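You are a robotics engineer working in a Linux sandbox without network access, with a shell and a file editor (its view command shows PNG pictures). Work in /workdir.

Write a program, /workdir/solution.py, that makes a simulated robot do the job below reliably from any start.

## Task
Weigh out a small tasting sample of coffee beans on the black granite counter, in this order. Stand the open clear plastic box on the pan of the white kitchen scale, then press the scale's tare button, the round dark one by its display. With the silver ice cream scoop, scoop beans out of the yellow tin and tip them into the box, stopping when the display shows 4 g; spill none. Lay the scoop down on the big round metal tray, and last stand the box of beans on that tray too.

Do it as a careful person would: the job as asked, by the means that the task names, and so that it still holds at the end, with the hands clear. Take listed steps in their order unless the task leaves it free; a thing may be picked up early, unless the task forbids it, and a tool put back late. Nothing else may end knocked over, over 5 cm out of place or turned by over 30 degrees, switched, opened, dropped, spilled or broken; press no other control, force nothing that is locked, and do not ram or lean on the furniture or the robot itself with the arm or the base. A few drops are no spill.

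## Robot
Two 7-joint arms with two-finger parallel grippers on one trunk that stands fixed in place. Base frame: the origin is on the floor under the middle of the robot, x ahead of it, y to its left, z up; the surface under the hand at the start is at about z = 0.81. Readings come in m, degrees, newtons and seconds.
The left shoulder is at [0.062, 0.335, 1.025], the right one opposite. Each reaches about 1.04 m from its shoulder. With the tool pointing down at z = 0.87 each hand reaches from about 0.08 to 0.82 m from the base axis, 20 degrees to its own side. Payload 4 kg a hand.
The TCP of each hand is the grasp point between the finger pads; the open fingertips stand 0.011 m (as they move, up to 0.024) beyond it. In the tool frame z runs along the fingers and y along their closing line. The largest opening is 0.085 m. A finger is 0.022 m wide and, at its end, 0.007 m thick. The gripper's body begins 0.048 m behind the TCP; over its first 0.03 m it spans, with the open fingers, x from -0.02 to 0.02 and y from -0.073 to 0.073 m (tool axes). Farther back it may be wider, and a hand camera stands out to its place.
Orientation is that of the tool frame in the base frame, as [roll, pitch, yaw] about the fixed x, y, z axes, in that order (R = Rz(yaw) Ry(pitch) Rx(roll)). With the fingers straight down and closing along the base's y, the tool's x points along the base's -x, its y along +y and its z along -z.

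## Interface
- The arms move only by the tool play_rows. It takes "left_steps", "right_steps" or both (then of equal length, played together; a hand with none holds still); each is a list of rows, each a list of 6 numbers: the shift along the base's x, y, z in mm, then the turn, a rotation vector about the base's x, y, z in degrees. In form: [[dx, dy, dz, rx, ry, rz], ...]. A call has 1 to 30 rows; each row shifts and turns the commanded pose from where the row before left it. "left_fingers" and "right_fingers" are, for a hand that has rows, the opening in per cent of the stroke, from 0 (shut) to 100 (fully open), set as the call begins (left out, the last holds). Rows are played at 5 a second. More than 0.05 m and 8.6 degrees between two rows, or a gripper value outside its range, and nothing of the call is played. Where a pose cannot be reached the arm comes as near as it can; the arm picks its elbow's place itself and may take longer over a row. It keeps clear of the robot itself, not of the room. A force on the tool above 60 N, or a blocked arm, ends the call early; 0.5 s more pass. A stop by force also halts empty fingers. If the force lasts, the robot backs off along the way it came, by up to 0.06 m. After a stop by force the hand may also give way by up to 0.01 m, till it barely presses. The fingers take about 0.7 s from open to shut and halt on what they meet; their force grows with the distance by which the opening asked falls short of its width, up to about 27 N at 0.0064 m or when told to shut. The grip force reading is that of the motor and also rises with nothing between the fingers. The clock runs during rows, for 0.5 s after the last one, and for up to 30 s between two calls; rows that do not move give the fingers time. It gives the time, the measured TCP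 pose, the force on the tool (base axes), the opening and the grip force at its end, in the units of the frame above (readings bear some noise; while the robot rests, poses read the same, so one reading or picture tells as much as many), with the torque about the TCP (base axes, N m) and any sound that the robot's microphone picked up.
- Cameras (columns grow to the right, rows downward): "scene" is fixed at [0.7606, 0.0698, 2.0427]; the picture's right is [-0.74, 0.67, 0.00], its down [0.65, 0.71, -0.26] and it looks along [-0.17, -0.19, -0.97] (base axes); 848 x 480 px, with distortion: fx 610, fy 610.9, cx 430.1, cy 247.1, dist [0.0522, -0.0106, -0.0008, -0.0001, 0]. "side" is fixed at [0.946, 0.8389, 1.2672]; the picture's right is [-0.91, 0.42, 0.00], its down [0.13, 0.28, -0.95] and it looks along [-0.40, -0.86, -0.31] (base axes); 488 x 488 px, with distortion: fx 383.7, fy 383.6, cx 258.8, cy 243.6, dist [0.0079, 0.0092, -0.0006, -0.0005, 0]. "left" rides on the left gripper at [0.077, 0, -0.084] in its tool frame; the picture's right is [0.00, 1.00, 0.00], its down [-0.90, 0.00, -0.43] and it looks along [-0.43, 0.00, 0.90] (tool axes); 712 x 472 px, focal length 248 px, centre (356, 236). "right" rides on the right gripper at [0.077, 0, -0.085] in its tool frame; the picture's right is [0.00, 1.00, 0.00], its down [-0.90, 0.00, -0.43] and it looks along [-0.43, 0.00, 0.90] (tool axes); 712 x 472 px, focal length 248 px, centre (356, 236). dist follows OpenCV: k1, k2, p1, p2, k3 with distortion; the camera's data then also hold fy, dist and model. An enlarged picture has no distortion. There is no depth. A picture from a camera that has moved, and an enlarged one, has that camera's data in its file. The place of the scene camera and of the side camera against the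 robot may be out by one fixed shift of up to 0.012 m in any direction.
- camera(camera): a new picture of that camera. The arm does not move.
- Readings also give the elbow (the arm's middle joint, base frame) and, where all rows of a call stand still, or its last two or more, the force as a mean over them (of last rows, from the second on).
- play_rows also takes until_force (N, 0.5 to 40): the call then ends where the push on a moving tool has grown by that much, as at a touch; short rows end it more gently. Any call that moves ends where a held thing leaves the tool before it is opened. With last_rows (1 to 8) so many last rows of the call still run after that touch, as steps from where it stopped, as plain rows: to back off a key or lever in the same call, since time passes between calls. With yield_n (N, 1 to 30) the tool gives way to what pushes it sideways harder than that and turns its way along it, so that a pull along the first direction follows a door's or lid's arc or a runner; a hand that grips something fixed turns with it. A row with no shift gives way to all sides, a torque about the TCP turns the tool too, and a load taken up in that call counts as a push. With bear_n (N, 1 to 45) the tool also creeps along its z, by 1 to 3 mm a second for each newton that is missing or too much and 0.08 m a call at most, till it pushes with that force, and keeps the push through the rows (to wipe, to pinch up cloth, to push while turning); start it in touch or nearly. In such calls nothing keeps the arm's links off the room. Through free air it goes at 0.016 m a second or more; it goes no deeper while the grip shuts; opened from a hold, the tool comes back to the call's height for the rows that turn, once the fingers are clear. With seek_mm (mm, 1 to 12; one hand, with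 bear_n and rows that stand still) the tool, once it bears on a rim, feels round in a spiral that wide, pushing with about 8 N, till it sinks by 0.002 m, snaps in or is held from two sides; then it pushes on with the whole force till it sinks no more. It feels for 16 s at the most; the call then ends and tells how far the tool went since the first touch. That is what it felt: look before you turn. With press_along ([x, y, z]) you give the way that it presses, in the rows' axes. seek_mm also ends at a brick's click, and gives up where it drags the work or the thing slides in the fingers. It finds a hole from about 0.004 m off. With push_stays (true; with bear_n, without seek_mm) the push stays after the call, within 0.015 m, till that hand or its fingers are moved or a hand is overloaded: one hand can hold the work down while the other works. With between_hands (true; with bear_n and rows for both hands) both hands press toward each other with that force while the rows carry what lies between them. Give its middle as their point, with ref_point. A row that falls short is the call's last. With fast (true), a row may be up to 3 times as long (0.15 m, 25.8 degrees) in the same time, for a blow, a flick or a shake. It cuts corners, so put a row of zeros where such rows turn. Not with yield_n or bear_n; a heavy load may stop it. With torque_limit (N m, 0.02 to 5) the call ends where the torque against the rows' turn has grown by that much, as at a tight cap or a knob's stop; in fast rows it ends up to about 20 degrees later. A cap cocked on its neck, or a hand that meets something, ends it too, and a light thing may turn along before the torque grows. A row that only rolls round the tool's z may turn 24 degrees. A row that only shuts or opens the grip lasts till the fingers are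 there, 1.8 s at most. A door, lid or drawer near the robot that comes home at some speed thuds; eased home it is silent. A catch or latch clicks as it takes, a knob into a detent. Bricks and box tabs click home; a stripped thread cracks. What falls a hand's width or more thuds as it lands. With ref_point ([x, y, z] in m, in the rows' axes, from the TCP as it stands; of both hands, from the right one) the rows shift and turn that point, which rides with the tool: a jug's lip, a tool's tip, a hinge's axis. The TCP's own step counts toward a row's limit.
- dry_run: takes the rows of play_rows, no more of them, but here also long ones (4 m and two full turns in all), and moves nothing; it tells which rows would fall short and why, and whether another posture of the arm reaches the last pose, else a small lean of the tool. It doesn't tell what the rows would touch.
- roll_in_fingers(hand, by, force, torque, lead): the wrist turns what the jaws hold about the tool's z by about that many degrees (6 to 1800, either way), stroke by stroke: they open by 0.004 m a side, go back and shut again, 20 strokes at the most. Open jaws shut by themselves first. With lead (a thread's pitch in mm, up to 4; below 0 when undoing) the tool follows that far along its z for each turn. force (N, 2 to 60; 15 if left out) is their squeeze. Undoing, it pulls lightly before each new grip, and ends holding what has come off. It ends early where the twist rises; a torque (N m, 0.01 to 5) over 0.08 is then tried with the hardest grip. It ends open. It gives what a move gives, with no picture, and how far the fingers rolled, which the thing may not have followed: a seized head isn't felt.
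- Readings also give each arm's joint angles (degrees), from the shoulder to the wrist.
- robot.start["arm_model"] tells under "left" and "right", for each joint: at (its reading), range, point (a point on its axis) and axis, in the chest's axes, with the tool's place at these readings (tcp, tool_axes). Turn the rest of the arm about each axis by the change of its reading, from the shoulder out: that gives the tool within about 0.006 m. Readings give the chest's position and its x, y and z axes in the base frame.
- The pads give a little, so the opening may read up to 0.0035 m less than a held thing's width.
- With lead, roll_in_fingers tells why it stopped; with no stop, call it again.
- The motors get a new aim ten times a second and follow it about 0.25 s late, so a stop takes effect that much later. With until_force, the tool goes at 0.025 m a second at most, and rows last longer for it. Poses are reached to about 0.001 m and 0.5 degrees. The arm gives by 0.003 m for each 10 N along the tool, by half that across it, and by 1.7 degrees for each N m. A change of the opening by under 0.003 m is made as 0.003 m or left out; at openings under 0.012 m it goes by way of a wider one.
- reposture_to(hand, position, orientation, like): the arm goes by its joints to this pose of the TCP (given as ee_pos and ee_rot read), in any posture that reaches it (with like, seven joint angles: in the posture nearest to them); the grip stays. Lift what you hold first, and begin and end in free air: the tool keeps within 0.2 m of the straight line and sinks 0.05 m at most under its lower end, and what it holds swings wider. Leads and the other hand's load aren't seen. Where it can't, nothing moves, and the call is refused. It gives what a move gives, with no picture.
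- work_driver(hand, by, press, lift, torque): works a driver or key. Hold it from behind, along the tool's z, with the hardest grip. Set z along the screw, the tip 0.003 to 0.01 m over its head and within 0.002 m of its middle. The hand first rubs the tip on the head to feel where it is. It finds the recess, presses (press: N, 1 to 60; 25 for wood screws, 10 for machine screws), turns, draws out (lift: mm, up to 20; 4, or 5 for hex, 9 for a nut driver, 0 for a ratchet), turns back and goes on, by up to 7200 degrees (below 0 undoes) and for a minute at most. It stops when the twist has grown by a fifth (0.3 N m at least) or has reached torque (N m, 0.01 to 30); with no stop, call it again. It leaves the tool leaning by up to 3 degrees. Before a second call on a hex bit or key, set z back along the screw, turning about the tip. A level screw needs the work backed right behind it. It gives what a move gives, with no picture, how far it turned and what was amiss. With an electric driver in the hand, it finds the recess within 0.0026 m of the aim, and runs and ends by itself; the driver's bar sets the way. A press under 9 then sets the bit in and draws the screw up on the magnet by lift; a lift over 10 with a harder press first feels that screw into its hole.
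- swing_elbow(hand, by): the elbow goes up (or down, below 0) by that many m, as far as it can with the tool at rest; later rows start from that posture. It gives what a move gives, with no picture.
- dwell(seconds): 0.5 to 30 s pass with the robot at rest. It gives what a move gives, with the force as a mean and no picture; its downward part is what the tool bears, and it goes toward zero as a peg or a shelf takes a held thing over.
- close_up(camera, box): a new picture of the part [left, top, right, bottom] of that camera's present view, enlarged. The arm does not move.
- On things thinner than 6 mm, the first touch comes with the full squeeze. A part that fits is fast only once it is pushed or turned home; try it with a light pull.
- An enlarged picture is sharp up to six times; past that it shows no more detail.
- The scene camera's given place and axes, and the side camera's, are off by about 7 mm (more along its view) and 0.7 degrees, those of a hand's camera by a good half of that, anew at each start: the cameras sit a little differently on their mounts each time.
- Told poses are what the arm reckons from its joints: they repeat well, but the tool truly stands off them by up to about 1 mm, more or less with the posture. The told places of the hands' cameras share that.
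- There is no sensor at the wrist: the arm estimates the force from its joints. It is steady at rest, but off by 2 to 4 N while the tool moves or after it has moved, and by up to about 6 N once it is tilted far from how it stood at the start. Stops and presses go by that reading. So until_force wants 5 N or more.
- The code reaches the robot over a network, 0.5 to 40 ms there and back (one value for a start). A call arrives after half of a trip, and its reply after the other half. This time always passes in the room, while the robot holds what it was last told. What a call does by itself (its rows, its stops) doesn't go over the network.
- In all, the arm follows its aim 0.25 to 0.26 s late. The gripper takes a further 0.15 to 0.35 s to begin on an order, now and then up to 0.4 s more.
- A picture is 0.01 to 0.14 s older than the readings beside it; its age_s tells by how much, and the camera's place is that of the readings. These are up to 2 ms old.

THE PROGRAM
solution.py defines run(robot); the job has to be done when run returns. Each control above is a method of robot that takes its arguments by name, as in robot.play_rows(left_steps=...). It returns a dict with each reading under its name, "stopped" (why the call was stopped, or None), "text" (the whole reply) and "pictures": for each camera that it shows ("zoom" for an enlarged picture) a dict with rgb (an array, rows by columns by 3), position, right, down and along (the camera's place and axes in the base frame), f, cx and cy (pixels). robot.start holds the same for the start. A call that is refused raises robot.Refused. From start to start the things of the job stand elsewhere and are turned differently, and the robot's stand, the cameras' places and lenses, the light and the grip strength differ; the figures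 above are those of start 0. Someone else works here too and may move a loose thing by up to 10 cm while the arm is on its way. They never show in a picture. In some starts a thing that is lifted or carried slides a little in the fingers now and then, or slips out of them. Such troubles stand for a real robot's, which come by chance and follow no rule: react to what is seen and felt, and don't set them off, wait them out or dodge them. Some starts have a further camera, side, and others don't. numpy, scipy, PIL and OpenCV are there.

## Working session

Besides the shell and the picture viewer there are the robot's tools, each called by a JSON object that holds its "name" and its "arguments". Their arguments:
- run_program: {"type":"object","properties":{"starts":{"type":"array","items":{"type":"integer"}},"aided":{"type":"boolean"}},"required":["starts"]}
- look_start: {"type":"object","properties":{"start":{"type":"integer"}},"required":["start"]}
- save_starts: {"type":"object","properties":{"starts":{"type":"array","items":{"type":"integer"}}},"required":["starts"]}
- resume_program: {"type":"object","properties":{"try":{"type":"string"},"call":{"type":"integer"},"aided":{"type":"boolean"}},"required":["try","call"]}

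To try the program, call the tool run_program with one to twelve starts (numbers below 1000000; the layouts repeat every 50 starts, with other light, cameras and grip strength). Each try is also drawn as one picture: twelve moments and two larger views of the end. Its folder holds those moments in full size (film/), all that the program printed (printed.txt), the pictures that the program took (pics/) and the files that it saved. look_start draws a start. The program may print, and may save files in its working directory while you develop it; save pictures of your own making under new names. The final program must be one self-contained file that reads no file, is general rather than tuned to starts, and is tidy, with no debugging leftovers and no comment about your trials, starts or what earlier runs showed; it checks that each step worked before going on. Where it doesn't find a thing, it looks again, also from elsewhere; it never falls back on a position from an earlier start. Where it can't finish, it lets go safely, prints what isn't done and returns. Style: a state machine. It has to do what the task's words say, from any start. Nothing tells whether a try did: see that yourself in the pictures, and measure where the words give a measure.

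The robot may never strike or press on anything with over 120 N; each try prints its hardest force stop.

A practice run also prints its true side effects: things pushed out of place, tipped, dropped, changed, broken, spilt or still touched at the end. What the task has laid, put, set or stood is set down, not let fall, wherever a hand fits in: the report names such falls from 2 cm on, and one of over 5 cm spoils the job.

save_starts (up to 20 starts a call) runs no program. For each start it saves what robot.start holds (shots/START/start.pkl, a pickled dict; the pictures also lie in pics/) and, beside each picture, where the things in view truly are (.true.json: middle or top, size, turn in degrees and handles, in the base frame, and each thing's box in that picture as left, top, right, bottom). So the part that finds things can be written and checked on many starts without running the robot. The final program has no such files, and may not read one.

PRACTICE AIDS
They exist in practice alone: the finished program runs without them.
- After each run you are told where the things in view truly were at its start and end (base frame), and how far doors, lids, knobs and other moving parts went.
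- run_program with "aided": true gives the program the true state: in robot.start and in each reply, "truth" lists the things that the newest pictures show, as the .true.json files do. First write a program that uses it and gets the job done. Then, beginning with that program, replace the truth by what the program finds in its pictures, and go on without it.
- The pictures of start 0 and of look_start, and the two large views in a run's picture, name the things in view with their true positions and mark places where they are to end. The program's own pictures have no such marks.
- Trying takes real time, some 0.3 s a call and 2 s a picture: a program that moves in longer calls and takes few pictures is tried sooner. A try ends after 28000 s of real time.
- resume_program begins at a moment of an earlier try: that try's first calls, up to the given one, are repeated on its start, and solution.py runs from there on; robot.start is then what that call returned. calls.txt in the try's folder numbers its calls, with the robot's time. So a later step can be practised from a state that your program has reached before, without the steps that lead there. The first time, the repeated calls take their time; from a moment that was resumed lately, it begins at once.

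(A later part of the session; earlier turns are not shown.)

```bash
cd /workdir; cat dev/src/40_arm.py dev/src/50_scooping.py
```

```text
# -------------------------------------------------------------------------------------------- arms

# Longest row (m, degrees) of each pace.
QUICK, STEADY, SLOW = (0.09, 18), (0.04, 8), (0.012, 5)
JOINT_STEP = np.radians(9.5)  # In a row that asks more of a joint, the controller swings the elbow.
REST = np.zeros(6)

# Balls (x, y, z, radius) that cover the gripper, its camera and the wrist, in the tool frame.
TOOL_BALLS = np.array([
    [0, 0.02, -0.002, 0.012], [0, -0.02, -0.002, 0.012], [0, 0.04, -0.055, 0.026], [0, -0.04, -0.055, 0.026],
    [0, 0, -0.1, 0.042], [0, 0, -0.15, 0.046], [0, 0, -0.2, 0.049], [0, 0, -0.255, 0.052], [0, 0, -0.31, 0.055],
    [0.077, 0, -0.1, 0.03], [0.055, 0, -0.165, 0.042]])
BALL_RADII = np.r_[TOOL_BALLS[:, 3], [0.055] * 5]
CAMERA_PLACE = shift(0.077, 0, -0.085)
WRIST, WRIST_REACH = 0.31, 0.71  # From the TCP to the wrist, and at most from the shoulder to the wrist.
MAST = disc(0.095, 2.0, shift(-0.055))  # With the room that the controller keeps round it.
TRAVEL = COUNTER + 0.16
ENOUGH_SLACK, AMPLE_SLACK = 0.3, 1.2


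class Choice(NamedTuple):
    """One of several routes, with the joints at its end."""
    cost: float
    index: int
    joints: np.ndarray


class Arm:
    """One arm: its model, a forecast of how it will follow rows, and its moves."""

    def __init__(self, body, name):
        self.body, self.name = body, name
        self.side = 1 if name == 'left' else -1
        model = body.readings['arm_model'][name]
        chest = framed(body.readings['chest position'], body.readings['chest axes'])
        self.rest = np.radians(model['at'])
        self.lowest, self.highest = np.radians(model['range']).T
        self.points = apply(chest, model['point'])
        self.axes = np.array(model['axis']) @ chest[:3, :3].T
        self.axes /= norm(self.axes, axis=1, keepdims=True)
        self.crosses = np.cross(np.eye(3), self.axes[:, None])
        self.tool = chest @ framed(model['tcp'], model['tool_axes'])
        self.shoulder = self.points[1]
        self.home = standing(0.28, self.side * 0.71, self.side * 30, COUNTER + 0.26) @ DOWN
        self.home_joints = self.upright_joints(self.home)
        self.holding = None
        self.grip = None

    @property
    def pose(self):
        pose = shift(*self.body.readings[self.name + '_ee_pos'])
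        pose[:3, :3] = Rotation.from_euler('xyz', self.body.readings[self.name + '_ee_rot'], degrees=True).as_matrix()
        return pose

    @property
    def joints(self):
        return np.radians([self.body.readings[self.name + '_joint angles']])

    @property
    def width(self):
        return self.body.readings[self.name + '_width']

    # The model

    def forward(self, joints):
        """Tool poses, and each joint's point and axis, for rows of joint angles."""
        moved = np.tile(np.eye(4), (len(joints), 1, 1))
        points, axes = [], []
        angles = (joints - self.rest).T[..., None, None]
        for angle, point, axis, cross in zip(angles, self.points, self.axes, self.crosses):
            points.append(moved[:, :3, :3] @ point + moved[:, :3, 3])
            axes.append(moved[:, :3, :3] @ axis)
            rotation = np.eye(3) + np.sin(angle) * cross + (1 - np.cos(angle)) * (cross @ cross)
            moved[:, :3, :3] = moved[:, :3, :3] @ rotation
            moved[:, :3, 3] = points[-1] - moved[:, :3, :3] @ point
        return moved @ self.tool, np.stack(points, 1), np.stack(axes, 1)

    def follow(self, joints, aims):
        """The least change of the joints toward the aims, as the robot's controller makes it."""
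        tool, points, axes = self.forward(joints)
        error = np.c_[aims[:, :3, 3] - tool[:, :3, 3],
                      0.3 * np.radians(rotation_vector(aims[:, :3, :3] @ np.swapaxes(tool[:, :3, :3], 1, 2)))]
        effect = np.concatenate([np.cross(axes, tool[:, None, :3, 3] - points), 0.3 * axes], 2)
        damped = np.swapaxes(effect, 1, 2) @ effect + 4e-4 * np.eye(6)
        change = (effect @ np.linalg.solve(damped, error[..., None]))[..., 0]
        change *= np.minimum(1, 0.5 / (np.abs(change).max(1, keepdims=True) + 1e-9))
        return np.clip(joints + change, self.lowest, self.highest)

    def upright_joints(self, pose):
        """The joints that reach the pose with the upper arm leaning forward and neither arm bone twisted."""
        joints = np.radians([[base, 20, 0, 80, 0, 85, wrist] for base, wrist in product((-90, 0, 90), repeat=2)])
        for _ in range(30):
            joints = self.follow(joints, np.broadcast_to(pose, (len(joints), 4, 4)))
        miss = norm(self.forward(joints)[0] - pose, axis=(1, 2))
        return joints[[(100 * miss + np.abs(joints[:, [0, 2, 4]]).sum(1) - joints[:, 1]).argmin()]]

    def balls(self, joints):
        """Centres of the balls that cover the arm from the upper arm on, and the tool poses."""
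        tool, points, _ = self.forward(joints)
        elbow, wrist = points[:, 3], tool[:, :3, 3] - WRIST * tool[:, :3, 2]
        links = [(self.shoulder + 2 * elbow) / 3] + [elbow + part * (wrist - elbow) for part in (0, 0.25, 0.5, 0.75)]
        return np.concatenate([apply(tool, TOOL_BALLS[:, :3]), np.stack(links, 1)], 1), tool

    def slack(self, joints, aims, blocks, other):
        """What the arm has to spare in itself, and from its surroundings: in centimetres and tens of degrees."""
        centres, tool = self.balls(joints)
        miss = norm(tool[:, :3] - aims[:, :3], axis=1) @ [0.2, 0.2, 0.2, 1]
        limits = np.degrees(np.minimum(joints - self.lowest, self.highest - joints)).min(1)
        mast = (MAST.distance(centres) - BALL_RADII).min(1)
        room = centres[..., 2] - COUNTER
        for block in blocks:
            room = np.minimum(room, block.distance(centres))
        for posture in other:
            room = np.minimum(room, (norm(centres[:, :, None] - posture, axis=-1) - BALL_RADII).min(2) - 0.015)
        return np.array([np.minimum.reduce([limits / 10, mast / 0.03, (0.012 - miss) / 0.004]),
                         (room - BALL_RADII).min(1) / 0.01]).clip(max=2)

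    def run_through(self, stretch, joints, blocks, other):
        least = np.full((2, len(joints)), 2.0)
        steps = stretch.rows_needed(0.05, 14)
        lacking = (1 - self.slack(joints, stretch.start, blocks, other)).clip(0)
        for step in range(1, steps + 1):
            aims = stretch.at(step / steps)
            joints = self.follow(self.follow(joints, aims), aims)
            least = np.minimum(least, self.slack(joints, aims, blocks, other) + lacking * (1 - step / steps))
        return joints, least

    def forecast(self, routes, blocks=(), joints=None, other=()):
        """Follows routes of key poses in thought; other holds the balls of the other arm, for each of its postures.

        Gives each route's least slack, its joints from key to key, and which of its stretches yaw the long way round.
        """
        postures = [np.broadcast_to(self.joints if joints is None else joints, (len(routes), 7))]
        least, last, long_ways = np.full(len(routes), 2.0), self.forward(postures[0])[0], []
        for key in np.swapaxes(routes, 0, 1):
            ends, long_way = postures[-1].copy(), np.zeros(len(routes), bool)
            alive = np.flatnonzero(least >= min(least.max(), 0))
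            stretch = Stretch(last[alive], key[alive])
            ends[alive], slack = self.run_through(stretch, ends[alive], blocks, other)
            doubtful = np.flatnonzero((slack[0] < 1) & (np.abs(stretch.yaw) > 30))
            if len(doubtful):
                routes_in_doubt = alive[doubtful]
                stretch = Stretch(last[routes_in_doubt], key[routes_in_doubt], True)
                other_ends, other_slack = self.run_through(stretch, postures[-1][routes_in_doubt], blocks, other)
                better = other_slack[0] > slack[0, doubtful] + 0.3
                slack[:, doubtful[better]] = other_slack[:, better]
                ends[routes_in_doubt[better]], long_way[routes_in_doubt[better]] = other_ends[better], True
            least[alive], last = np.minimum(least[alive], slack.min(0)), key
            postures.append(ends)
            long_ways.append(long_way)
        return least, np.stack(postures, 1), np.transpose(long_ways)

    def rank(self, routes, costs, blocks, joints=None, other=()):
        """The routes that work, cheapest first; scant slack and long joint travel add to their costs."""
        if not len(routes):
            return []
        slack, postures, _ = self.forecast(np.asarray(routes), blocks, joints, other)
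        costs = costs + (AMPLE_SLACK - slack).clip(0) * 1.5 + 0.04 * np.abs(np.diff(postures, axis=1)).sum((1, 2))
        return [Choice(costs[index], index, postures[index, -1:]) for index in np.argsort(costs)
                if slack[index] >= ENOUGH_SLACK]

    def way_to(self, pose, joints=None):
        """Up to the height of travel, across, and down to the pose."""
        start = self.pose if joints is None else self.forward(joints)[0][0]
        return [self.over(start), self.over(pose), pose]

    def reaches(self, poses):
        """Whether the arm is long enough for any of the poses."""
        return (norm(poses[:, :3, 3] - WRIST * poses[:, :3, 2] - self.shoulder, axis=1) < WRIST_REACH + 0.01).any()

    def strain(self, pose, near, far):
        """How far the pose lies outside this range of level distances from the shoulder."""
        distance = norm(pose[:2, 3] - self.shoulder[:2])
        return max(near - distance, distance - far, 0)

    def over(self, pose):
        """The pose at the height of travel, drawn in toward the shoulder as far as the arm's length asks."""
        high = at_least(pose, TRAVEL)
        wrist = high[:3, 3] - WRIST * high[:3, 2] - self.shoulder
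        beyond = norm(wrist[:2]) - np.sqrt(max(WRIST_REACH ** 2 - wrist[2] ** 2, 0))
        return shift(*-wrist[:2] / norm(wrist[:2]) * np.clip(beyond, 0, high[2, 3] - pose[2, 3])) @ high

    # Moves

    def play(self, rows, fingers=None, **options):
        """Plays rows; tells why the robot stopped, if it did."""
        if fingers is not None:
            options[self.name + '_fingers'] = fingers
        for first in range(0, len(rows), 30):
            steps = {self.name + '_steps': np.asarray(rows[first:first + 30], float).tolist()}
            stopped = self.body.call('play_rows', **steps, **options)['stopped']
            if stopped:
                return stopped
        return None

    def rows_to(self, keys, pace, eased=False):
        """Rows through the key poses, none longer than the pace or the step of a joint allows."""
        poses, joints = [self.pose], self.joints
        for key, long_way in zip(keys, self.forecast(np.array([keys]))[2][0]):
            stretch = Stretch(poses[-1][None], key[None], long_way)
            rows = stretch.rows_needed(*pace)
            parts = np.linspace(0, 1, rows + 1)
            if eased:
                parts = (1 - np.cos(np.linspace(0, np.pi, int(rows * 1.6) + 3))) / 2
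            needed = [0]
            for aim in map(stretch.at, parts[1:]):
                before, joints = joints, self.follow(self.follow(joints, aim), aim)
                needed.append(needed[-1] + max(np.abs(joints - before).max() / JOINT_STEP, 1))
            even = np.linspace(0, needed[-1], int(np.ceil(needed[-1])) + 1)[1:]
            poses += [stretch.at(part)[0] for part in np.interp(even, needed, parts)]
        poses = np.array(poses)
        return np.c_[1000 * np.diff(poses[:, :3, 3], axis=0), rotation_vector(poses[1:] @ inv(poses[:-1]))]

    def go(self, keys, pace=STEADY, fingers=None, eased=False):
        """Moves through the key poses and checks that the tool arrives with what it holds."""
        for _ in range(3):
            rows = self.rows_to(keys, pace, eased)
            stopped = self.play([*rows, REST] if pace is QUICK else rows, fingers, fast=pace is QUICK)
            self.check_hold(stopped)
            distance, angle = gap(self.pose, keys[-1])
            if distance < 0.005 and angle < 2.5:
                return
            if stopped or distance > 0.03 or angle > 12:
                break
            keys = keys[-1:]
        raise Trouble(f'the {self.name} hand ended {distance:.3f} m and {angle:.0f} degrees from its aim ({stopped})')

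    def feel_toward(self, pose, force):
        """Moves slowly until the pose or a touch; tells how far short the tool stopped."""
        self.check_hold(self.play(self.rows_to([pose], (0.005, 4)), until_force=force))
        return gap(self.pose, pose)[0]

    def set_fingers(self, opening):
        self.play([REST], opening)

    def check_hold(self, stopped):
        if self.holding and stopped and 'left the tool' in stopped:
            self.body.call('dwell', seconds=1.0)
        if self.holding and self.width < self.holding.widths[0]:
            thing, self.holding = self.holding, None
            fallen = self.pose @ inv(self.grip)
            thing.pose = standing(*fallen[:2, 3], yaw_of(fallen))
            raise Slip(f'the {thing.name} slipped out of the {self.name} hand')

    def straighten(self):
        """Goes home by the joints, into the upright posture, from which the routes to the counter are in range."""
        def by_joints():
            orientation = Rotation.from_matrix(self.home[:3, :3]).as_euler('xyz', degrees=True)
            self.body.call('reposture_to', hand=self.name, position=self.home[:3, 3].tolist(),
                           orientation=orientation.tolist(), like=np.degrees(self.home_joints[0]).tolist())
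        if self.pose[2, 3] < TRAVEL:
            self.play(self.rows_to([self.over(self.pose)], STEADY))
        try:
            by_joints()
        except Trouble:
            self.play(self.rows_to(self.way_to(self.home), STEADY))
            with suppress(Trouble):
                by_joints()

    def park(self, blocks):
        """Goes home, out of the way of the other arm and of the cameras."""
        if gap(self.pose, self.home)[0] > 0.02:
            route = self.way_to(self.home)
            for choice in self.rank([route], 0, blocks, other=self.body.other(self).postures()):
                if np.abs(choice.joints - self.home_joints).max() < 1:
                    return self.go(route, QUICK)
        if np.abs(self.joints - self.home_joints).max() > 1 or gap(self.pose, self.home)[0] > 0.02:
            self.straighten()

    def postures(self, ahead=()):
        """The arm's balls as it stands and at each of the tool poses ahead."""
        return self.balls(self.forecast(np.array([ahead]))[1][0] if len(ahead) else self.joints)[0]


class Body:
    """The robot's readings and arms."""

    def __init__(self, robot):
        self.robot = robot
        self.readings = dict(robot.start)
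        self.arms = [Arm(self, 'left'), Arm(self, 'right')]

    def other(self, arm):
        return self.arms[arm is self.arms[0]]

    def call(self, control, **arguments):
        try:
            reply = getattr(self.robot, control)(**arguments)
        except self.robot.Refused as refusal:
            raise Trouble(f'{control} was refused: {refusal}') from refusal
        self.readings.update(reply)
        return reply


# ---------------------------------------------------------------------------------------- scooping

# These give poses of the scoop.  A frame lies on the floor of the tin or the box, its x the way that the scoop heads.
CARRY_PITCH = 35
CARRY_HEIGHT, MOUTH_HEIGHT, POUR_HEIGHT = 0.145, 0.078, 0.056
DIG_DEPTH = 0.02
FULL_TILT = 88
EMPTYING_ROLL = 85


class Scooping(NamedTuple):
    """A plan for a dig and the pour that follows it."""
    cost: float
    tin_frame: np.ndarray
    box_frame: np.ndarray
    roll_side: int

    def above(self):
        return bowl_at(at_height(self.box_frame, COUNTER), CARRY_HEIGHT)

    def tipped(self, tilt):
        return bowl_at(self.box_frame, POUR_HEIGHT, roll=self.roll_side * roll_for(tilt))


def bowl_at(frame, height, pitch=CARRY_PITCH, roll=0.0):
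    return frame @ shift(z=height) @ turn('y', pitch) @ turn('x', roll) @ inv(BOWL)


def lip_at(frame, ahead, height, pitch):
    return frame @ shift(ahead, 0, height) @ turn('y', pitch) @ inv(LIP)


def roll_for(tilt):
    """The roll that, at the carrying pitch, tilts the bowl so far from level."""
    return np.degrees(np.arccos(np.cos(np.radians(tilt)) / np.cos(np.radians(CARRY_PITCH))))


def rolling(frame, height, first, last, pitch=CARRY_PITCH, step=15):
    return [bowl_at(frame, height, pitch, roll)
            for roll in np.linspace(first, last, int(abs(last - first) / step) + 2)[1:]]


def plunge(frame):
    """From the tin's mouth down to the beans, steep enough for the handle to clear the rim."""
    return [bowl_at(frame, MOUTH_HEIGHT, pitch) for pitch in (47, 58)] + [lip_at(frame, 0.008, 0.05, 68)]


def dig_stroke(frame, depth):
    """Into the beans, across the tin, and straight up."""
    keys = [(0.008, depth, 68), (0.016, depth, 62), (0.024, depth, 56), (0.032, depth, 52), (0.032, 0.052, 50)]
    return [lip_at(frame, *key) for key in keys]


def settling(frame):
    """Rocks the full bowl in the tin's mouth, so that loose beans fall back there and not on the way."""
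    return [bowl_at(frame, MOUTH_HEIGHT - 0.004, 42), bowl_at(frame, MOUTH_HEIGHT, 28),
            *rolling(frame, MOUTH_HEIGHT, 0, 22, 28), *rolling(frame, MOUTH_HEIGHT, 22, -22, 28),
            bowl_at(frame, MOUTH_HEIGHT, 32, -10), bowl_at(frame, MOUTH_HEIGHT)]


def overturning(frame, by, pitch, roll):
    """In the tin's mouth, first turns the scoop by so much and to that pitch, then rolls its bowl over."""
    upright, turned, rolled = (0, CARRY_PITCH, 0), (by, pitch, 0), (by, pitch, roll)
    keys = [*np.linspace(upright, turned, 6, endpoint=False), *np.linspace(turned, rolled, 7)]
    return [bowl_at(frame @ turn('z', yaw), MOUTH_HEIGHT, *angles) for yaw, *angles in keys]


def pouring_frames(box_pose):
    """Frames in the box, and sides to roll to, from which the beans fall along its length."""
    return [(abs(angle - 45) / 50, box_pose @ turn('z', end) @ shift(-0.015) @ turn('z', side * angle), side)
            for end, side, angle in product((0, 180), (1, -1), (25, 40, 55, 70))]


def plan_pours(arm, grip, box_pose, blocks, digs):
    """The pairs of one of the digs (cost, frame, joints) and a pour after it that work, cheapest first."""
    pairs = list(product(digs, pouring_frames(box_pose)))
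    routes = [np.array([bowl_at(at_height(frame, COUNTER), CARRY_HEIGHT), bowl_at(frame, POUR_HEIGHT),
                        *rolling(frame, POUR_HEIGHT, 0, side * roll_for(FULL_TILT), step=45)]) @ grip
              for _, (_, frame, side) in pairs]
    costs = [dig[0] + pour[0] + abs(wrapped(yaw_of(pour[1]) - yaw_of(dig[1]))) / 200 for dig, pour in pairs]
    choices = arm.rank(routes, np.array(costs), blocks, np.reshape([dig[2] for dig, _ in pairs], (-1, 7)))
    return [Scooping(choice.cost, pairs[choice.index][0][1], *pairs[choice.index][1][1:]) for choice in choices]


def plan_digs(arm, grip, tin_pose, blocks, joints=None):
    """The digs (cost, frame, joints at the end) that work, cheapest first."""
    frames = [standing(*tin_pose[:2, 3], heading) for heading in range(0, 360, 15)]
    routes = [np.array([bowl_at(frame, CARRY_HEIGHT), bowl_at(frame, MOUTH_HEIGHT), plunge(frame)[-1],
                        *dig_stroke(frame, DIG_DEPTH)[::3], bowl_at(frame, MOUTH_HEIGHT, 28, 22),
                        bowl_at(frame, MOUTH_HEIGHT, 28, -22), bowl_at(frame, CARRY_HEIGHT)]) @ grip
              for frame in frames]
    return [(dig.cost, frames[dig.index], dig.joints) for dig in arm.rank(routes, 0, blocks, joints)]


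def plan_tipping(arm, grip, frame, side, blocks, joints=None):
    """The furthest roll to one side that the wrist allows in the tin's mouth, and the tool's route to it."""
    options = list(product(range(-90, 91, 15), (35, 48, 62), (115, 100, 85, 65, 45)))
    routes = np.array([overturning(frame, by, pitch, side * roll) for by, pitch, roll in options]) @ grip
    for choice in arm.rank(routes, np.array([(115 - roll) / 20 for _, _, roll in options]), blocks, joints):
        return options[choice.index][2], list(routes[choice.index])
    return 0, []


def plan_scooping(arm, grip, tin_pose, box_pose, blocks, joints=None):
    """The best headings for a dig and for the pour that follows it, or None."""
    digs = plan_digs(arm, grip, tin_pose, blocks, joints)[:6]
    return next(iter(plan_pours(arm, grip, box_pose, blocks, digs)), None)
```

```bash
cd /workdir; cat dev/src/60_worker.py
```

```text
# ------------------------------------------------------------------------------- looking and moving

HOVER = 0.05


def views_of(point, distance, tilts, turn_step=45):
    """Tool poses whose camera sees the point from that distance, clear of the fingers; the cost grows with the tilt."""
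    return [(tilt / 50, shift(*point) @ turn('z', side) @ turn('y', tilt) @ turn('z', roll - side) @ shift(z=distance)
             @ DOWN @ turn('y', 8) @ inv(CAMERA_PLACE))
            for tilt in tilts for side in range(0, 360 if tilt else 1, turn_step) for roll in range(0, 360, 30)]


class Worker:
    """Finds things, takes them and puts them down."""

    def __init__(self, robot):
        self.body = Body(robot)
        self.arms = self.body.arms
        self.eyes = Eyes(self.body)
        self.things = things_of_the_job()
        self.scale, self.tray, self.box, self.tin, self.scoop, self.lid, self.mug = self.things
        self.overview = None

    def holder(self, thing):
        return next((arm for arm in self.arms if arm.holding is thing), None)

    def free_arms(self):
        return [arm for arm in self.arms if not arm.holding]

    def standing_things(self, *ignored):
        return [thing for thing in self.things
                if thing.pose is not None and thing not in ignored and not self.holder(thing)]

    def blocks(self, *ignored):
        """What the arms keep clear of; they may reach down into the tray."""
        return [replace(thing.block, height=TRAY_FLOOR + 0.002) if thing is self.tray else thing.block
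                for thing in self.standing_things(*ignored)]

    def park(self, *arms):
        for arm in sorted(arms or self.arms, key=lambda arm: level_gap(arm.pose, arm.home)):
            if not arm.holding:
                arm.park(self.blocks())

    # Looking

    def support_under(self, pose):
        """The scale or the tray, if a thing in this pose stands on it."""
        return next((support for support in (self.scale, self.tray)
                     if support.pose is not None and support.block.side_distance(pose[:3, 3]) < -0.02), None)

    def supports_for(self, thing, anywhere):
        """What the thing may stand on, None being the counter, beginning with what it last stood on."""
        if thing.origin is None or thing is self.tin:
            return [None]
        supports = [support for support in (self.scale, self.tray)
                    if anywhere or support.block.side_distance(thing.place) < 0.05]
        return sorted([None, *supports], key=lambda support: support is not self.support_under(thing.pose))

    def spot(self, picture, thing, anywhere=False):
        """Looks for the thing in the picture, near its last place or anywhere; notes its pose if it is there."""
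        for support in self.supports_for(thing, anywhere):
            height = {None: 0.0, self.scale: SCALE.height, self.tray: TRAY_FLOOR}[support]
            if thing is self.mug:
                pose = locate_red(picture, self.blocks(thing))
            elif support:
                pose = locate_on(picture, thing, support.block, height)
            elif anywhere or thing.pose is None:
                pose = locate(picture, thing, COUNTER_MIDDLE, COUNTER_REACH)
            else:
                pose = locate(picture, thing, at_height(thing.pose, COUNTER), NEARBY)
            if pose is not None and self.support_under(pose) in (support, thing):
                yaw = yaw_of(pose)
                if thing.pose is not None:
                    yaw = yaw_of(thing.pose) + (wrapped(yaw - yaw_of(thing.pose), thing.period) if thing.period else 0)
                thing.pose = standing(*pose[:2, 3], yaw, COUNTER + height)
                return True
        return False

    def has_moved(self, picture, thing, tolerance=0.02):
        """Whether the picture shows the thing away from its known pose; only then the new pose is noted."""
        before = thing.pose
        self.spot(picture, thing)
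        distance, angle = gap(before, thing.pose)
        if distance > tolerance or angle > 10:
            return True
        thing.pose = before
        return False

    def plan_view(self, views, arms, other=()):
        """The arm and its route to the best of the views, clear of the other arm's postures; None if there is none."""
        found = []
        for arm in arms:
            routes = [arm.way_to(pose) for _, pose in views]
            choices = arm.rank(routes, np.array([cost for cost, _ in views]), self.blocks(), other=other)
            found += [(choice.cost, arm, routes[choice.index]) for choice in choices[:1]]
        return min(found, key=lambda option: option[0])[1:] if found else None

    def go_to_view(self, views, arms, other=()):
        """Takes a free hand to the best of the views, parking the other arm unless its postures are given."""
        plan = self.plan_view(views, arms, other)
        if plan is None:
            raise OutOfReach('no hand can get a view')
        arm, route = plan
        if not len(other):
            self.park(self.body.other(arm))
        arm.go(route, QUICK)
        return arm

    def look_from_above(self, point, distance):
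        """A picture of the point's surroundings from a free hand."""
        busy = [arm.postures()[0] for arm in self.arms if arm.holding]
        arm = self.go_to_view(views_of(point, distance, (0, 25, 45), 90), self.free_arms(), busy)
        return self.eyes.picture(arm.name)

    def find(self, thing):
        """Looks for a thing where it last was, then with the fixed cameras, then all over the counter."""
        if thing.pose is not None and self.spot(self.look_from_above(thing.place, 0.32), thing):
            return
        self.park()
        if thing.pose is not None and self.spot(self.eyes.close_up('scene', thing.place, 0.2), thing):
            return
        if any(self.spot(self.eyes.picture(camera), thing, anywhere=True) for camera in self.eyes.fixed):
            return
        for y in (0.55, 0.2, -0.2, -0.55):
            if self.spot(self.look_from_above((0.62, y, COUNTER), 0.42), thing, anywhere=True):
                return
        raise Trouble(f'the {thing.name} is nowhere to be seen')

    def approach(self, thing, plan, fingers):
        """Brings a hand over the thing, anew if that has moved.

        plan() gives the arm, and its tool's pose in the thing's frame.
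        """
        looked_round = False
        for _ in range(4):
            arm, tool = plan()
            self.park(self.body.other(arm))
            arm.go(arm.way_to(raised(thing.pose @ tool, HOVER)), QUICK, fingers)
            before = thing.pose
            if self.spot(self.eyes.picture(arm.name), thing) or looked_round:
                distance, angle = gap(before, thing.pose)
                if distance < 0.02 and angle < 10:
                    return arm, tool
            else:
                self.find(thing)
                looked_round = gap(before, thing.pose)[0] < 0.01
        raise Trouble(f'the {thing.name} cannot be seen well enough')

    def calibrate(self):
        """Finds how the cameras sit on their mounts, from several views of the scale."""
        def sighting(picture):
            guess, _ = next(search(picture, self.scale, self.scale.pose, (0.14, 0.14), np.arange(-30, 31, 3), 0.005))
            _, share, marks = fit(picture, self.scale.outlines, guess, [0.01, 0.01, 0.015, 1, 1, 2],
                                  (0.015, 0.008, 0.003, 0.002))
            return [marks] if share > 0.6 else []
        sightings = {'scene': sighting(self.eyes.close_up('scene', self.scale.place, 0.2))}
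        for arm in self.arms:
            views, sightings[arm.name] = views_of(raised(self.scale.pose, SCALE.height)[:3, 3], 0.27, (0, 20, 35)), []
            for _ in range(3):
                self.go_to_view(views, [arm])
                sightings[arm.name] += sighting(self.eyes.picture(arm.name))
                views = [(cost, pose) for cost, pose in views if abs(wrapped(yaw_of(pose) - yaw_of(arm.pose))) > 70]
        if not all(sightings[arm.name] for arm in self.arms):
            raise Trouble('a hand camera did not see the scale')
        self.scale.pose = self.eyes.calibrate(sightings, self.scale.pose)

    # Moving things

    def carry_height(self, thing, start, end):
        """The least height at which the thing clears everything between two poses."""
        way = np.linspace(start[:3, 3], end[:3, 3], 15)
        radius = thing.shape.length / 2 + 0.005
        tops = [other.place[2] + other.shape.height for other in self.standing_things(thing)
                if other.block.side_distance(way).min() < radius]
        return max(tops + [start[2, 3], end[2, 3]]) + 0.016

    def plan_put(self, arm, thing, grip, places, joints=None, sag=0.0):
        """The cost and the tool's route for bringing the held thing to the best of the places, or None."""
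        start = (arm.pose if joints is None else arm.forward(joints)[0][0]) @ inv(grip)
        floor = at_height(start, COUNTER)
        heights = np.array([self.carry_height(thing, floor, place) + sag for _, place in places])
        routes = [np.array([at_least(start, height), at_height(place, height), place, raised(place, HOVER)]) @ grip
                  for height, (_, place) in zip(heights, places)]
        costs = np.array([cost for cost, _ in places]) + 5 * (heights - COUNTER)
        for choice in arm.rank(routes, costs, self.blocks(thing), joints):
            return choice.cost, list(routes[choice.index])
        return None

    def plan_take(self, thing, grips, afterwards, places=None):
        """The hand and grip that take the thing at the least cost, counting afterwards(arm, grip, joints)."""
        options = []
        for arm in self.free_arms():
            usable = [(cost, grip) for cost, grip in grips if places is None or arm.reaches(places @ grip)]
            routes = [arm.way_to(raised(thing.pose @ grip, HOVER)) + [thing.pose @ grip] for _, grip in usable]
            choices = arm.rank(routes, np.array([cost for cost, _ in usable]), self.blocks(thing))
            options += [(choice, arm, usable[choice.index][1]) for choice in choices]
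        least, best = np.inf, None
        for number, (choice, arm, grip) in enumerate(sorted(options, key=lambda option: option[0].cost)):
            if best and (choice.cost + 1 > least or number > 15):
                break
            later = afterwards(arm, grip, choice.joints)
            if later and choice.cost + later[0] < least:
                least, best = choice.cost + later[0], (arm, grip)
        if best is None:
            raise OutOfReach(f'no hand can take the {thing.name} and go on with it')
        return best

    def take(self, thing, grips, afterwards, places=None):
        """Grips the thing where it stands; gives the arm that holds it."""
        arm, grip = self.approach(thing, lambda: self.plan_take(thing, grips, afterwards, places), thing.opening)
        if thing.origin is None:
            thing.origin = thing.pose
        aim = thing.pose @ grip
        if level_gap(arm.pose, aim) > 0.003:
            arm.go([raised(aim, HOVER - 0.01)])
        if arm.feel_toward(aim, 10) < 0.006:
            arm.set_fingers(0)
            if thing.widths[0] < arm.width < thing.widths[1]:
                arm.holding, arm.grip = thing, grip
                return arm
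        self.let_go(arm, thing)
        raise Trouble(f'the fingers missed the {thing.name}')

    def let_go(self, arm, thing):
        arm.holding = None
        arm.set_fingers(thing.opening)
        arm.go([raised(arm.pose, HOVER)])

    def put(self, arm, places, sag=0.0):
        """Sets the held thing down by feel on the best of the places; by sag it may hang lower than its grip tells."""
        thing = arm.holding
        plan = self.plan_put(arm, thing, arm.grip, places, sag=sag)
        if plan is None:
            raise OutOfReach(f'the {arm.name} hand cannot put the {thing.name} down there')
        lifted, above, aim, _ = plan[1]
        self.park(self.body.other(arm))
        arm.go([lifted])
        arm.go([above], eased=True)
        support = self.support_under(aim @ inv(arm.grip))
        if support and self.has_moved(self.eyes.picture(arm.name), support):
            raise Trouble(f'the {support.name} has moved')
        if arm.feel_toward(raised(aim, -0.005), 14 if sag else 8) > 0.022:
            arm.go([above])
            raise Trouble(f'something is in the way under the {thing.name}')
        thing.pose = aim @ inv(arm.grip)
        self.let_go(arm, thing)

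    def bring(self, thing, grips, places):
        """Moves the thing to the best of the places; gives the arm that did it."""
        def putting(arm, grip, joints):
            return self.plan_put(arm, thing, grip, places, joints)
        poses = np.reshape([place for _, place in places], (-1, 4, 4))
        arm = self.holder(thing) or self.take(thing, grips, putting, poses)
        self.put(arm, places)
        return arm

    def free_places(self, thing, yaws, cost_of, enough):
        """The cheapest places on the bare counter with room for the thing and for fingers round it."""
        def is_free(pose):
            return (all(block.side_distance(apply(pose, outline)).min() > 0.015 + block.height / 2 for block in others)
                    and bare_counter(self.overview, thing.shape.at(pose)))
        others = [other.block for other in self.standing_things(thing)]
        outline = top_edge(thing.shape, 'grey', spacing=0.02).points
        spots = [standing(x, y) for x, y in product(np.arange(0.4, 0.85, 0.035), np.arange(-0.7, 0.71, 0.035))]
        places = []
        for spot in sorted(spots, key=cost_of):
            if len(places) < enough and all(level_gap(spot, place) > 0.045 for _, place in places):
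                places += [(cost_of(spot), pose) for pose in (spot @ turn('z', yaw) for yaw in yaws) if is_free(pose)]
        return places
```

```bash
cd /workdir; cat dev/src/70_job.py
```

```text
# ----------------------------------------------------------------------------------------- the job

MOST_FAILURES, MOST_VISITS = 4, 24  # For each state; a slip is no failure.
MOST_DIGS = 8
TILT_STEPS = (1, 2.5, 5)  # With one gram missing, with more, and with more in the first scoopful.
SLIDING_TILT = 50  # Below it only single beans fall.
WATCHED_TILTS = (CARRY_PITCH, 45, 65, FULL_TILT)


class Job(Worker):
    """The state machine.  Each state does one step, checks it, and gives the next state."""

    def __init__(self, robot):
        super().__init__(robot)
        self.undone = ['stand the box on the scale', 'tare the scale', f'weigh out {TARGET_GRAMS} g',
                       'lay the scoop on the tray', 'stand the box on the tray']
        self.tared = False
        self.picking_grip = None
        self.heading = None
        self.reader = 'scene'
        self.beans_on_scoop = False
        self.grams = 0
        self.digs = 0
        self.depth = DIG_DEPTH

    def run(self):
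        state, visits, failures = self.survey, Counter(), Counter()
        while state and visits[state] < MOST_VISITS and failures[state] < MOST_FAILURES:
            visits[state] += 1
            try:
                state = state()
            except Trouble as trouble:
                print(f'{state.__name__}: {trouble}')
                if not isinstance(trouble, Slip):
                    failures[state] += 1
                self.recover()
        if state:
            self.give_up()
        print('Not done: ' + '; '.join(self.undone) if self.undone else 'Done.')

    def mark_done(self, words):
        self.undone = [step for step in self.undone if words not in step]

    def recover(self):
        """Takes the free hands away, raises the elbow of the others, and looks whether things have moved."""
        with suppress(Trouble):
            self.park()
            for arm in self.arms:
                if arm.holding:
                    self.body.call('swing_elbow', hand=arm.name, by=0.3)
            picture = self.eyes.picture('scene')
            for thing in self.standing_things(self.mug):
                self.has_moved(picture, thing, 0.012)

    def give_up(self):
        """Empties the scoop, sets down what the hands hold, brings the tin back and takes the hands away."""
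        for step in (self.empty_scoop, self.free_hands, self.return_tin, self.park):
            try:
                step()
            except Trouble as trouble:
                print(f'give_up: {trouble}')

    def free_hands(self):
        """Sets what the hands hold down on the counter nearby."""
        for arm in self.arms:
            if arm.holding is self.scoop:
                self.lift_bowl(arm)
            if arm.holding:
                here = arm.pose
                places = self.free_places(arm.holding, range(0, 360, 30), lambda spot: 4 * level_gap(spot, here), 120)
                self.put(arm, places, self.undo_sag(arm))

    # The display

    def display_place(self):
        return (self.scale.pose @ DISPLAY.pose @ shift(z=DISPLAY.height))[:3, 3]

    def display_views(self, postures, tried=()):
        """Plain views of the display, past the things and these postures of the other arm, and unlike those tried."""
        display, views = self.display_place(), []
        for cost, pose in views_of(0.7 * display + 0.3 * (self.scale.pose @ PAN)[:3, 3], 0.26, (15, 35, 52), 30):
            sight = np.linspace(display, (pose @ CAMERA_PLACE)[:3, 3], 14)[1:]
            room = min([block.distance(sight).min() for block in self.blocks(self.scale)]
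                       + [(norm(sight[:, None] - balls, axis=-1) - BALL_RADII).min() for balls in postures]) - 0.02
            if room > 0 and all(gap(pose @ CAMERA_PLACE, other @ CAMERA_PLACE)[0] > 0.1 for other in tried):
                views.append((cost / 2 + 30 * max(0.02 - room, 0), pose))
        return views

    def read(self, ahead=()):
        """The grams on the display, from a camera that sees it or else from a free hand brought to it.

        That hand keeps clear of the tool poses ahead, which the hand with the scoop is about to take.
        """
        def cameras():
            for camera in dict.fromkeys([self.reader, 'scene']):
                if self.eyes.view(camera).shows(apply(self.scale.pose, top_edge(DISPLAY, 'dark').points)).all():
                    yield camera
            scooper, tried = self.holder(self.scoop), []
            postures = scooper.postures(ahead) if scooper else ()
            for _ in range(3):
                arm = self.go_to_view(self.display_views(postures, tried), self.free_arms(), postures)
                tried.append(arm.pose)
                self.spot(self.eyes.picture(arm.name), self.scale)
                yield arm.name
        for camera in cameras():
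            picture = self.eyes.close_up(camera, 0.4 * self.display_place() + 0.6 * self.scale.place, 0.1)
            grams = read_display(picture, self.scale.pose)
            if grams is not None:
                self.reader = camera
                return grams
        raise Trouble('the display cannot be read')

    def weigh(self, ahead=()):
        """Notes the grams on the display.  It may flicker between two values, so the target counts only if it stays."""
        self.grams = self.read(ahead)
        for _ in range(2):
            if self.grams == TARGET_GRAMS:
                self.body.call('dwell', seconds=0.7)
                self.grams = self.read(ahead)

    # States

    def survey(self):
        self.park()
        self.overview = self.eyes.picture('scene')
        for thing in self.things:
            self.spot(self.overview, thing, anywhere=True)
        for thing in (self.scale, self.tray, self.box, self.tin, self.scoop):
            if thing.pose is None:
                self.find(thing)
        if self.mug.pose is None:
            self.spot(self.look_from_above((self.tin.place + self.scoop.place) / 2, 0.42), self.mug)
        self.park()
        self.calibrate()
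        self.park()
        self.overview = self.eyes.picture('scene')
        for thing in self.standing_things(self.scale, self.mug):
            self.spot(self.overview, thing)
        return self.box_to_scale

    def box_is_on_pan(self, tolerance=0.025):
        return not self.holder(self.box) and level_gap(self.box.pose, self.scale.pose @ PAN) < tolerance

    def box_to_scale(self):
        if not self.box_is_on_pan(0.015):
            places = [(abs(abs(yaw) - 90) / 20, self.scale.pose @ PAN @ turn('z', yaw)) for yaw in range(-180, 180, 30)]
            self.bring(self.box, box_grips(), places)
        if self.read() < (0 if self.tared else 30) or not self.box_is_on_pan():
            raise Trouble('the box does not stand on the pan')
        self.mark_done('box on the scale')
        return self.fetch_tin if self.tared else self.tare

    def plan_press(self):
        """The hand for the tare button, and the pose in the scale's frame in which its shut fingers touch it."""
        button = BUTTON.pose @ shift(z=BUTTON.height)
        presses = [(abs(lean) / 40, button @ turn('z', yaw) @ leaning(lean) @ shift(0.008 * np.sign(lean), 0, -0.024))
                   for yaw, lean in product(range(0, 360, 20), (-20, 0, 20, 30, 40))]
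        aims, costs = [self.scale.pose @ pose for _, pose in presses], np.array([cost for cost, _ in presses])
        options = []
        for arm in self.arms:
            routes = [arm.way_to(raised(aim, HOVER)) + [aim] for aim in aims]
            options += [(choice, arm) for choice in arm.rank(routes, costs, self.blocks(self.scale))]
        if not options:
            raise OutOfReach('no hand reaches the tare button')
        choice, arm = min(options, key=lambda option: option[0].cost)
        return arm, presses[choice.index][1]

    def tare(self):
        arm, press = self.approach(self.scale, self.plan_press, 0)
        arm.go([raised(self.scale.pose @ press, 0.008)])
        arm.play([[0, 0, -2, 0, 0, 0]] * 9, until_force=8)
        arm.go([raised(self.scale.pose @ press, HOVER)])
        for _ in range(4):
            if self.read() == 0:
                self.tared = True
                self.mark_done('tare')
                return self.fetch_tin
            self.body.call('dwell', seconds=1.5)
        raise Trouble('the display did not go to zero')

    def scooping_from_home(self, tin_pose):
        """The cheapest scooping plan of either arm, with that arm, or None."""
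        blocks = self.blocks(self.tin, self.scoop) + [TIN.at(tin_pose)]
        plans = [(plan_scooping(arm, digging_grips()[0][1], tin_pose, self.box.pose, blocks, arm.home_joints), arm)
                 for arm in self.arms if not arm.strain(tin_pose, 0, 0.66)]
        return min((pair for pair in plans if pair[0]), key=lambda pair: pair[0].cost, default=None)

    def fetch_tin(self):
        """Brings the tin nearer if the scoop cannot be worked in it where it stands."""
        if self.holder(self.tin) or not self.scooping_from_home(self.tin.pose):
            arm = min(self.arms, key=lambda arm: norm(arm.shoulder - self.tin.place))

            def cost_of(spot):
                return (8 * arm.strain(spot, 0.44, 0.56)
                        + 2 * level_gap(spot, self.box.pose) + 2 * level_gap(spot, self.tin.pose))
            spots = [(cost, spot) for cost, spot in self.free_places(self.tin, [0], cost_of, 5)
                     if self.scooping_from_home(spot)]
            self.bring(self.tin, tin_grips(), [(cost + abs(by) / 100, spot @ turn('z', yaw_of(self.tin.pose) + by))
                                               for (cost, spot), by in product(spots, (-40, 0, 40))])
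        return self.take_scoop

    def take_scoop(self):
        """Takes the scoop from behind, the bowl pointing away from the wrist."""
        def scooping(arm, grip, joints):
            lifted = raised(arm.forward(joints)[0][0], CARRY_HEIGHT)
            return next((plan_scooping(arm, grip, self.tin.pose, self.box.pose, self.blocks(self.scoop), choice.joints)
                         for choice in arm.rank([[lifted]], 0, [], joints)), None)
        if self.holder(self.scoop):
            return self.regrip
        try:
            self.picking_grip = self.take(self.scoop, digging_grips(), scooping).grip
        except OutOfReach:
            return self.turn_scoop
        return self.dig

    def turn_scoop(self):
        """Lays the scoop so that it can be taken from behind."""
        found = self.scooping_from_home(self.tin.pose)
        if not found:
            return self.fetch_tin
        arm, grip = found[1], digging_grips()[0][1]

        def cost_of(spot):
            return 6 * arm.strain(spot, 0.5, 0.7) + 3 * level_gap(spot, self.scoop.pose)
        places = self.free_places(self.scoop, range(0, 360, 20), cost_of, 120)
        routes = [arm.way_to(pose @ grip, arm.home_joints) for _, pose in places]
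        choices = arm.rank(routes, np.array([cost for cost, _ in places]), self.blocks(self.scoop), arm.home_joints)
        self.bring(self.scoop, scoop_grips(), [(2 * choice.cost, places[choice.index][1]) for choice in choices[:15]])
        return self.take_scoop

    def check_grip(self, arm):
        """Looks, in the tin's mouth, where the tin stands and how the scoop sits in the fingers."""
        picture = self.eyes.close_up(arm.name, (arm.pose @ inv(arm.grip) @ BOWL)[:3, 3], 0.062)
        grip = measure_grip(picture, arm.pose, arm.grip)
        if grip is not None:
            arm.grip = grip
        self.spot(picture, self.tin)

    def grip_is_sound(self, arm):
        along, _, down = (arm.grip - self.picking_grip)[:3, 3]
        return abs(along) < 0.015 and down < 0.0065 and gap(arm.grip, self.picking_grip)[1] < 14

    def tin_frame(self):
        return standing(*self.tin.place[:2], self.heading)

    def lift_bowl(self, arm):
        """Raises the bowl, if it is lower, to the height at which it is carried."""
        bowl = arm.pose @ inv(arm.grip) @ BOWL
        if bowl[2, 3] < COUNTER + CARRY_HEIGHT - 0.005:
            arm.go([raised(arm.pose, COUNTER + CARRY_HEIGHT - bowl[2, 3])], eased=self.beans_on_scoop)

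    def enter_tin(self, arm, frame):
        """Brings the bowl into the tin's mouth, heading as the frame does."""
        self.heading = yaw_of(frame)
        self.park()
        arm.go([bowl_at(self.tin_frame(), CARRY_HEIGHT) @ arm.grip], eased=self.beans_on_scoop)
        before = self.tin.pose
        if not self.spot(self.eyes.picture(arm.name), self.tin):
            self.find(self.tin)
            self.park()
        if level_gap(before, self.tin.pose) > 0.012:
            raise Trouble('the tin has moved')
        if arm.feel_toward(bowl_at(self.tin_frame(), MOUTH_HEIGHT) @ arm.grip, 8) > 0.01:
            raise Trouble('the scoop met something on its way into the tin')
        self.check_grip(arm)
        if self.tin.origin is None:
            self.tin.origin = self.tin.pose

    def dig(self):
        arm = self.holder(self.scoop)
        if arm is None:
            return self.take_scoop
        if self.digs >= MOST_DIGS:
            raise Trouble('the scoop does not bring up enough beans')
        self.lift_bowl(arm)
        scooping = plan_scooping(arm, arm.grip, self.tin.pose, self.box.pose, self.blocks())
        if scooping is None:
            return self.regrip
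        self.enter_tin(arm, scooping.tin_frame)
        if not self.grip_is_sound(arm):
            return self.regrip
        self.digs += 1
        self.beans_on_scoop = True
        arm.go([pose @ arm.grip for pose in plunge(self.tin_frame())])
        arm.go([pose @ arm.grip for pose in dig_stroke(self.tin_frame(), self.depth)], SLOW)
        self.check_grip(arm)
        arm.go([pose @ arm.grip for pose in settling(self.tin_frame())])
        arm.play([[0, 0, 20, 0, 0, 0], [0, 0, -20, 0, 0, 0]] * 2)
        self.check_grip(arm)
        return self.pour if self.grip_is_sound(arm) else self.regrip

    def choose_pour(self, arm):
        """The cheapest pour that the free hand can watch, or else the cheapest of all, or None."""
        def watched(pour):
            postures = arm.postures([pose @ arm.grip for pose in [pour.above(), *map(pour.tipped, WATCHED_TILTS)]])[2:]
            return self.plan_view(self.display_views(postures), self.free_arms(), postures)
        pours = plan_pours(arm, arm.grip, self.box.pose, self.blocks(), [(0, self.tin_frame(), arm.joints)])
        return next(chain(filter(watched, pours), pours), None)

    def pour(self):
        arm = self.holder(self.scoop)
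        if arm is None:
            return self.take_scoop
        self.lift_bowl(arm)
        pour = self.box_is_on_pan() and self.choose_pour(arm)
        if not pour:
            return self.regrip
        above, before = pour.above() @ arm.grip, self.grams
        arm.go([above], eased=True)
        picture = self.eyes.picture(arm.name)
        if self.has_moved(picture, self.scale) | self.has_moved(picture, self.box, 0.025):
            raise Trouble('the scale or the box has moved')
        arm.go([pour.tipped(CARRY_PITCH) @ arm.grip], eased=True)
        self.trickle(arm, pour)
        self.grams = self.read([above])
        self.park()
        arm.go([above], eased=True)
        if self.grams >= TARGET_GRAMS:
            return self.empty_scoop
        if self.grams - before < 1:
            self.depth = max(self.depth - 0.002, 0.014)
        return self.dig

    def tilt_step(self, tilt):
        fine, medium, coarse = TILT_STEPS
        missing = TARGET_GRAMS - self.grams
        if missing > 2 and self.digs == 1:
            return coarse
        return medium if missing > 1 or tilt < SLIDING_TILT else fine

    def trickle(self, arm, pour):
        """Tips and jogs the bowl a little at a time, until it is empty or the target is reached; rights it again."""
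        def tipped(to):
            return raised(pour.tipped(to), lift) @ arm.grip
        along = self.box.pose[:3, 0]
        jog = np.r_[35 * along * np.sign(along @ pour.box_frame[:3, 0]), 0, 0, 0]
        tilt, lift = CARRY_PITCH, 0.0
        while True:
            self.weigh([tipped(further) for further in WATCHED_TILTS if further > tilt])
            if not 0 <= self.grams <= TARGET_GRAMS and lift < 0.012:
                lift += 0.007  # The scoop may be touching the box.
                arm.play([*arm.rows_to([tipped(tilt)], SLOW), *[REST] * 5])
            elif 0 <= self.grams < TARGET_GRAMS and tilt < FULL_TILT:
                tilt += self.tilt_step(tilt)
                rows = [*arm.rows_to([tipped(tilt)], STEADY), jog, -jog] + [REST] * (2 if self.grams else 0)
                arm.check_hold(arm.play(rows, fast=True))
            else:
                break
        rolls = rolling(pour.box_frame, POUR_HEIGHT + lift, pour.roll_side * roll_for(tilt), 0, step=6)
        arm.go([raised(pose, by) @ arm.grip for pose, by in zip(rolls, np.linspace(0, 0.012, len(rolls)))])

    def empty_scoop(self):
        """Tips what is left back into the tin, to either side, as beans also lie on the bowl's edges."""
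        def rolls_after(dig):
            return sum(plan_tipping(arm, arm.grip, dig[1], side, self.blocks(), dig[2])[0] for side in (1, -1))
        arm = self.holder(self.scoop)
        if arm and self.beans_on_scoop:
            self.lift_bowl(arm)
            digs = plan_digs(arm, arm.grip, self.tin.pose, self.blocks())
            self.enter_tin(arm, max(digs[:12:2], key=rolls_after)[1] if digs else self.tin_frame())
            if max(self.tip_out(arm, side) for side in (1, -1)) < EMPTYING_ROLL:
                raise OutOfReach('the wrist cannot tip the scoop out')
            self.beans_on_scoop = False
            self.check_grip(arm)
        if arm:
            self.lift_bowl(arm)
        return self.check_weight

    def check_weight(self):
        self.weigh()
        if self.grams < TARGET_GRAMS:
            return self.dig
        if self.grams == TARGET_GRAMS:
            self.mark_done('weigh')
        return self.lay_scoop

    def tip_out(self, arm, side):
        """Rolls the bowl over in the tin's mouth, shakes it and comes back; gives how far the wrist could roll."""
        roll, route = plan_tipping(arm, arm.grip, self.tin_frame(), side, self.blocks())
        if route:
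            arm.go(route[1:], QUICK)
            arm.play([[0, 0, 30, 0, 0, 0], [0, 0, -30, 0, 0, 0]] * 2, fast=True)
            arm.go(route[-2::-1], QUICK)
        return roll

    def undo_sag(self, arm):
        """To lay the scoop down, reckons with the grip in which it was picked up; gives how far it has sunk since."""
        if arm.holding is not self.scoop or self.picking_grip is None:
            return 0.0
        ends = apply(self.picking_grip @ inv(arm.grip), [[-0.08, 0, 0], [0.072, 0, 0]])
        arm.grip = self.picking_grip
        return max(-ends[:, 2].min(), 0.001)

    def regrip(self):
        """Lays the scoop down to take it afresh."""
        self.empty_scoop()
        self.free_hands()
        return self.box_to_scale

    def tray_places(self, thing, offsets):
        """Poses at these offsets (x, y) from the tray's middle, turned every way, where the thing has room."""
        def has_room(pose):
            points = apply(pose, outline)
            return (norm((points - self.tray.place)[:, :2], axis=1).max() < TRAY_FLOOR_RADIUS
                    and all(block.side_distance(points).min() > 0.02 for block in self.blocks(thing, self.tray)))
        outline = top_edge(thing.shape, 'grey', spacing=0.02).points
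        poses = [standing(*self.tray.place[:2], yaw, COUNTER + TRAY_FLOOR) @ shift(*offset)
                 for yaw, offset in product(range(0, 360, 20), offsets)]
        return list(filter(has_room, poses))

    def on_tray(self, thing):
        return not self.holder(thing) and level_gap(thing.pose, self.tray.pose) < TRAY_FLOOR_RADIUS - 0.04

    def look_at_tray(self, thing):
        picture = self.eyes.picture('scene')
        self.has_moved(picture, self.tray)
        self.has_moved(picture, thing, 0.03)

    def lay_scoop(self):
        """Lays the scoop to one side of the tray, by way of the counter and the other hand if the tray is far."""
        self.park()
        self.has_moved(self.eyes.picture('scene'), self.tray, 0.005)
        offsets = list(product((0, -0.03, -0.055), (-0.09, -0.06, -0.03, 0.03, 0.06, 0.09)))
        places = [(6 * (0.09 - abs((inv(pose) @ self.tray.pose)[1, 3])), pose)
                  for pose in self.tray_places(self.scoop, offsets)]
        arm = self.holder(self.scoop)
        if arm:
            sag = self.undo_sag(arm)
            try:
                self.put(arm, places, sag)
            except OutOfReach:
                def cost_of(spot):
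                    return 8 * self.body.other(arm).strain(spot, 0, 0.65) + level_gap(spot, self.tray.pose)
                self.put(arm, self.free_places(self.scoop, range(0, 360, 30), cost_of, 150), sag)
        self.picking_grip = None
        if not self.on_tray(self.scoop):
            self.bring(self.scoop, scoop_grips(), places)
        self.park()
        self.look_at_tray(self.scoop)
        if not self.on_tray(self.scoop):
            raise Trouble('the scoop does not lie on the tray')
        self.mark_done('scoop on the tray')
        return self.return_tin

    def return_tin(self):
        if self.tin.origin is not None and (self.holder(self.tin) or level_gap(self.tin.pose, self.tin.origin) > 0.03):
            self.bring(self.tin, tin_grips(), [(abs(by) / 10, self.tin.origin @ turn('z', by)) for by in (-10, 0, 10)])
        return self.box_to_tray

    def box_to_tray(self):
        if not self.on_tray(self.box):
            offsets = [offset for offset in product((-0.06, -0.03, 0, 0.03, 0.06), (-0.07, -0.035, 0, 0.035, 0.07))
                       if norm(offset) < 0.08]
            places = [(8 * level_gap(pose, self.tray.pose), pose) for pose in self.tray_places(self.box, offsets)]
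            self.bring(self.box, box_grips(), places)
        return self.finish

    def finish(self):
        self.park()
        self.look_at_tray(self.box)
        if not self.on_tray(self.box):
            raise Trouble('the box does not stand on the tray')
        self.mark_done('box on the tray')
        return None


def run(robot):
    Job(robot).run()
```

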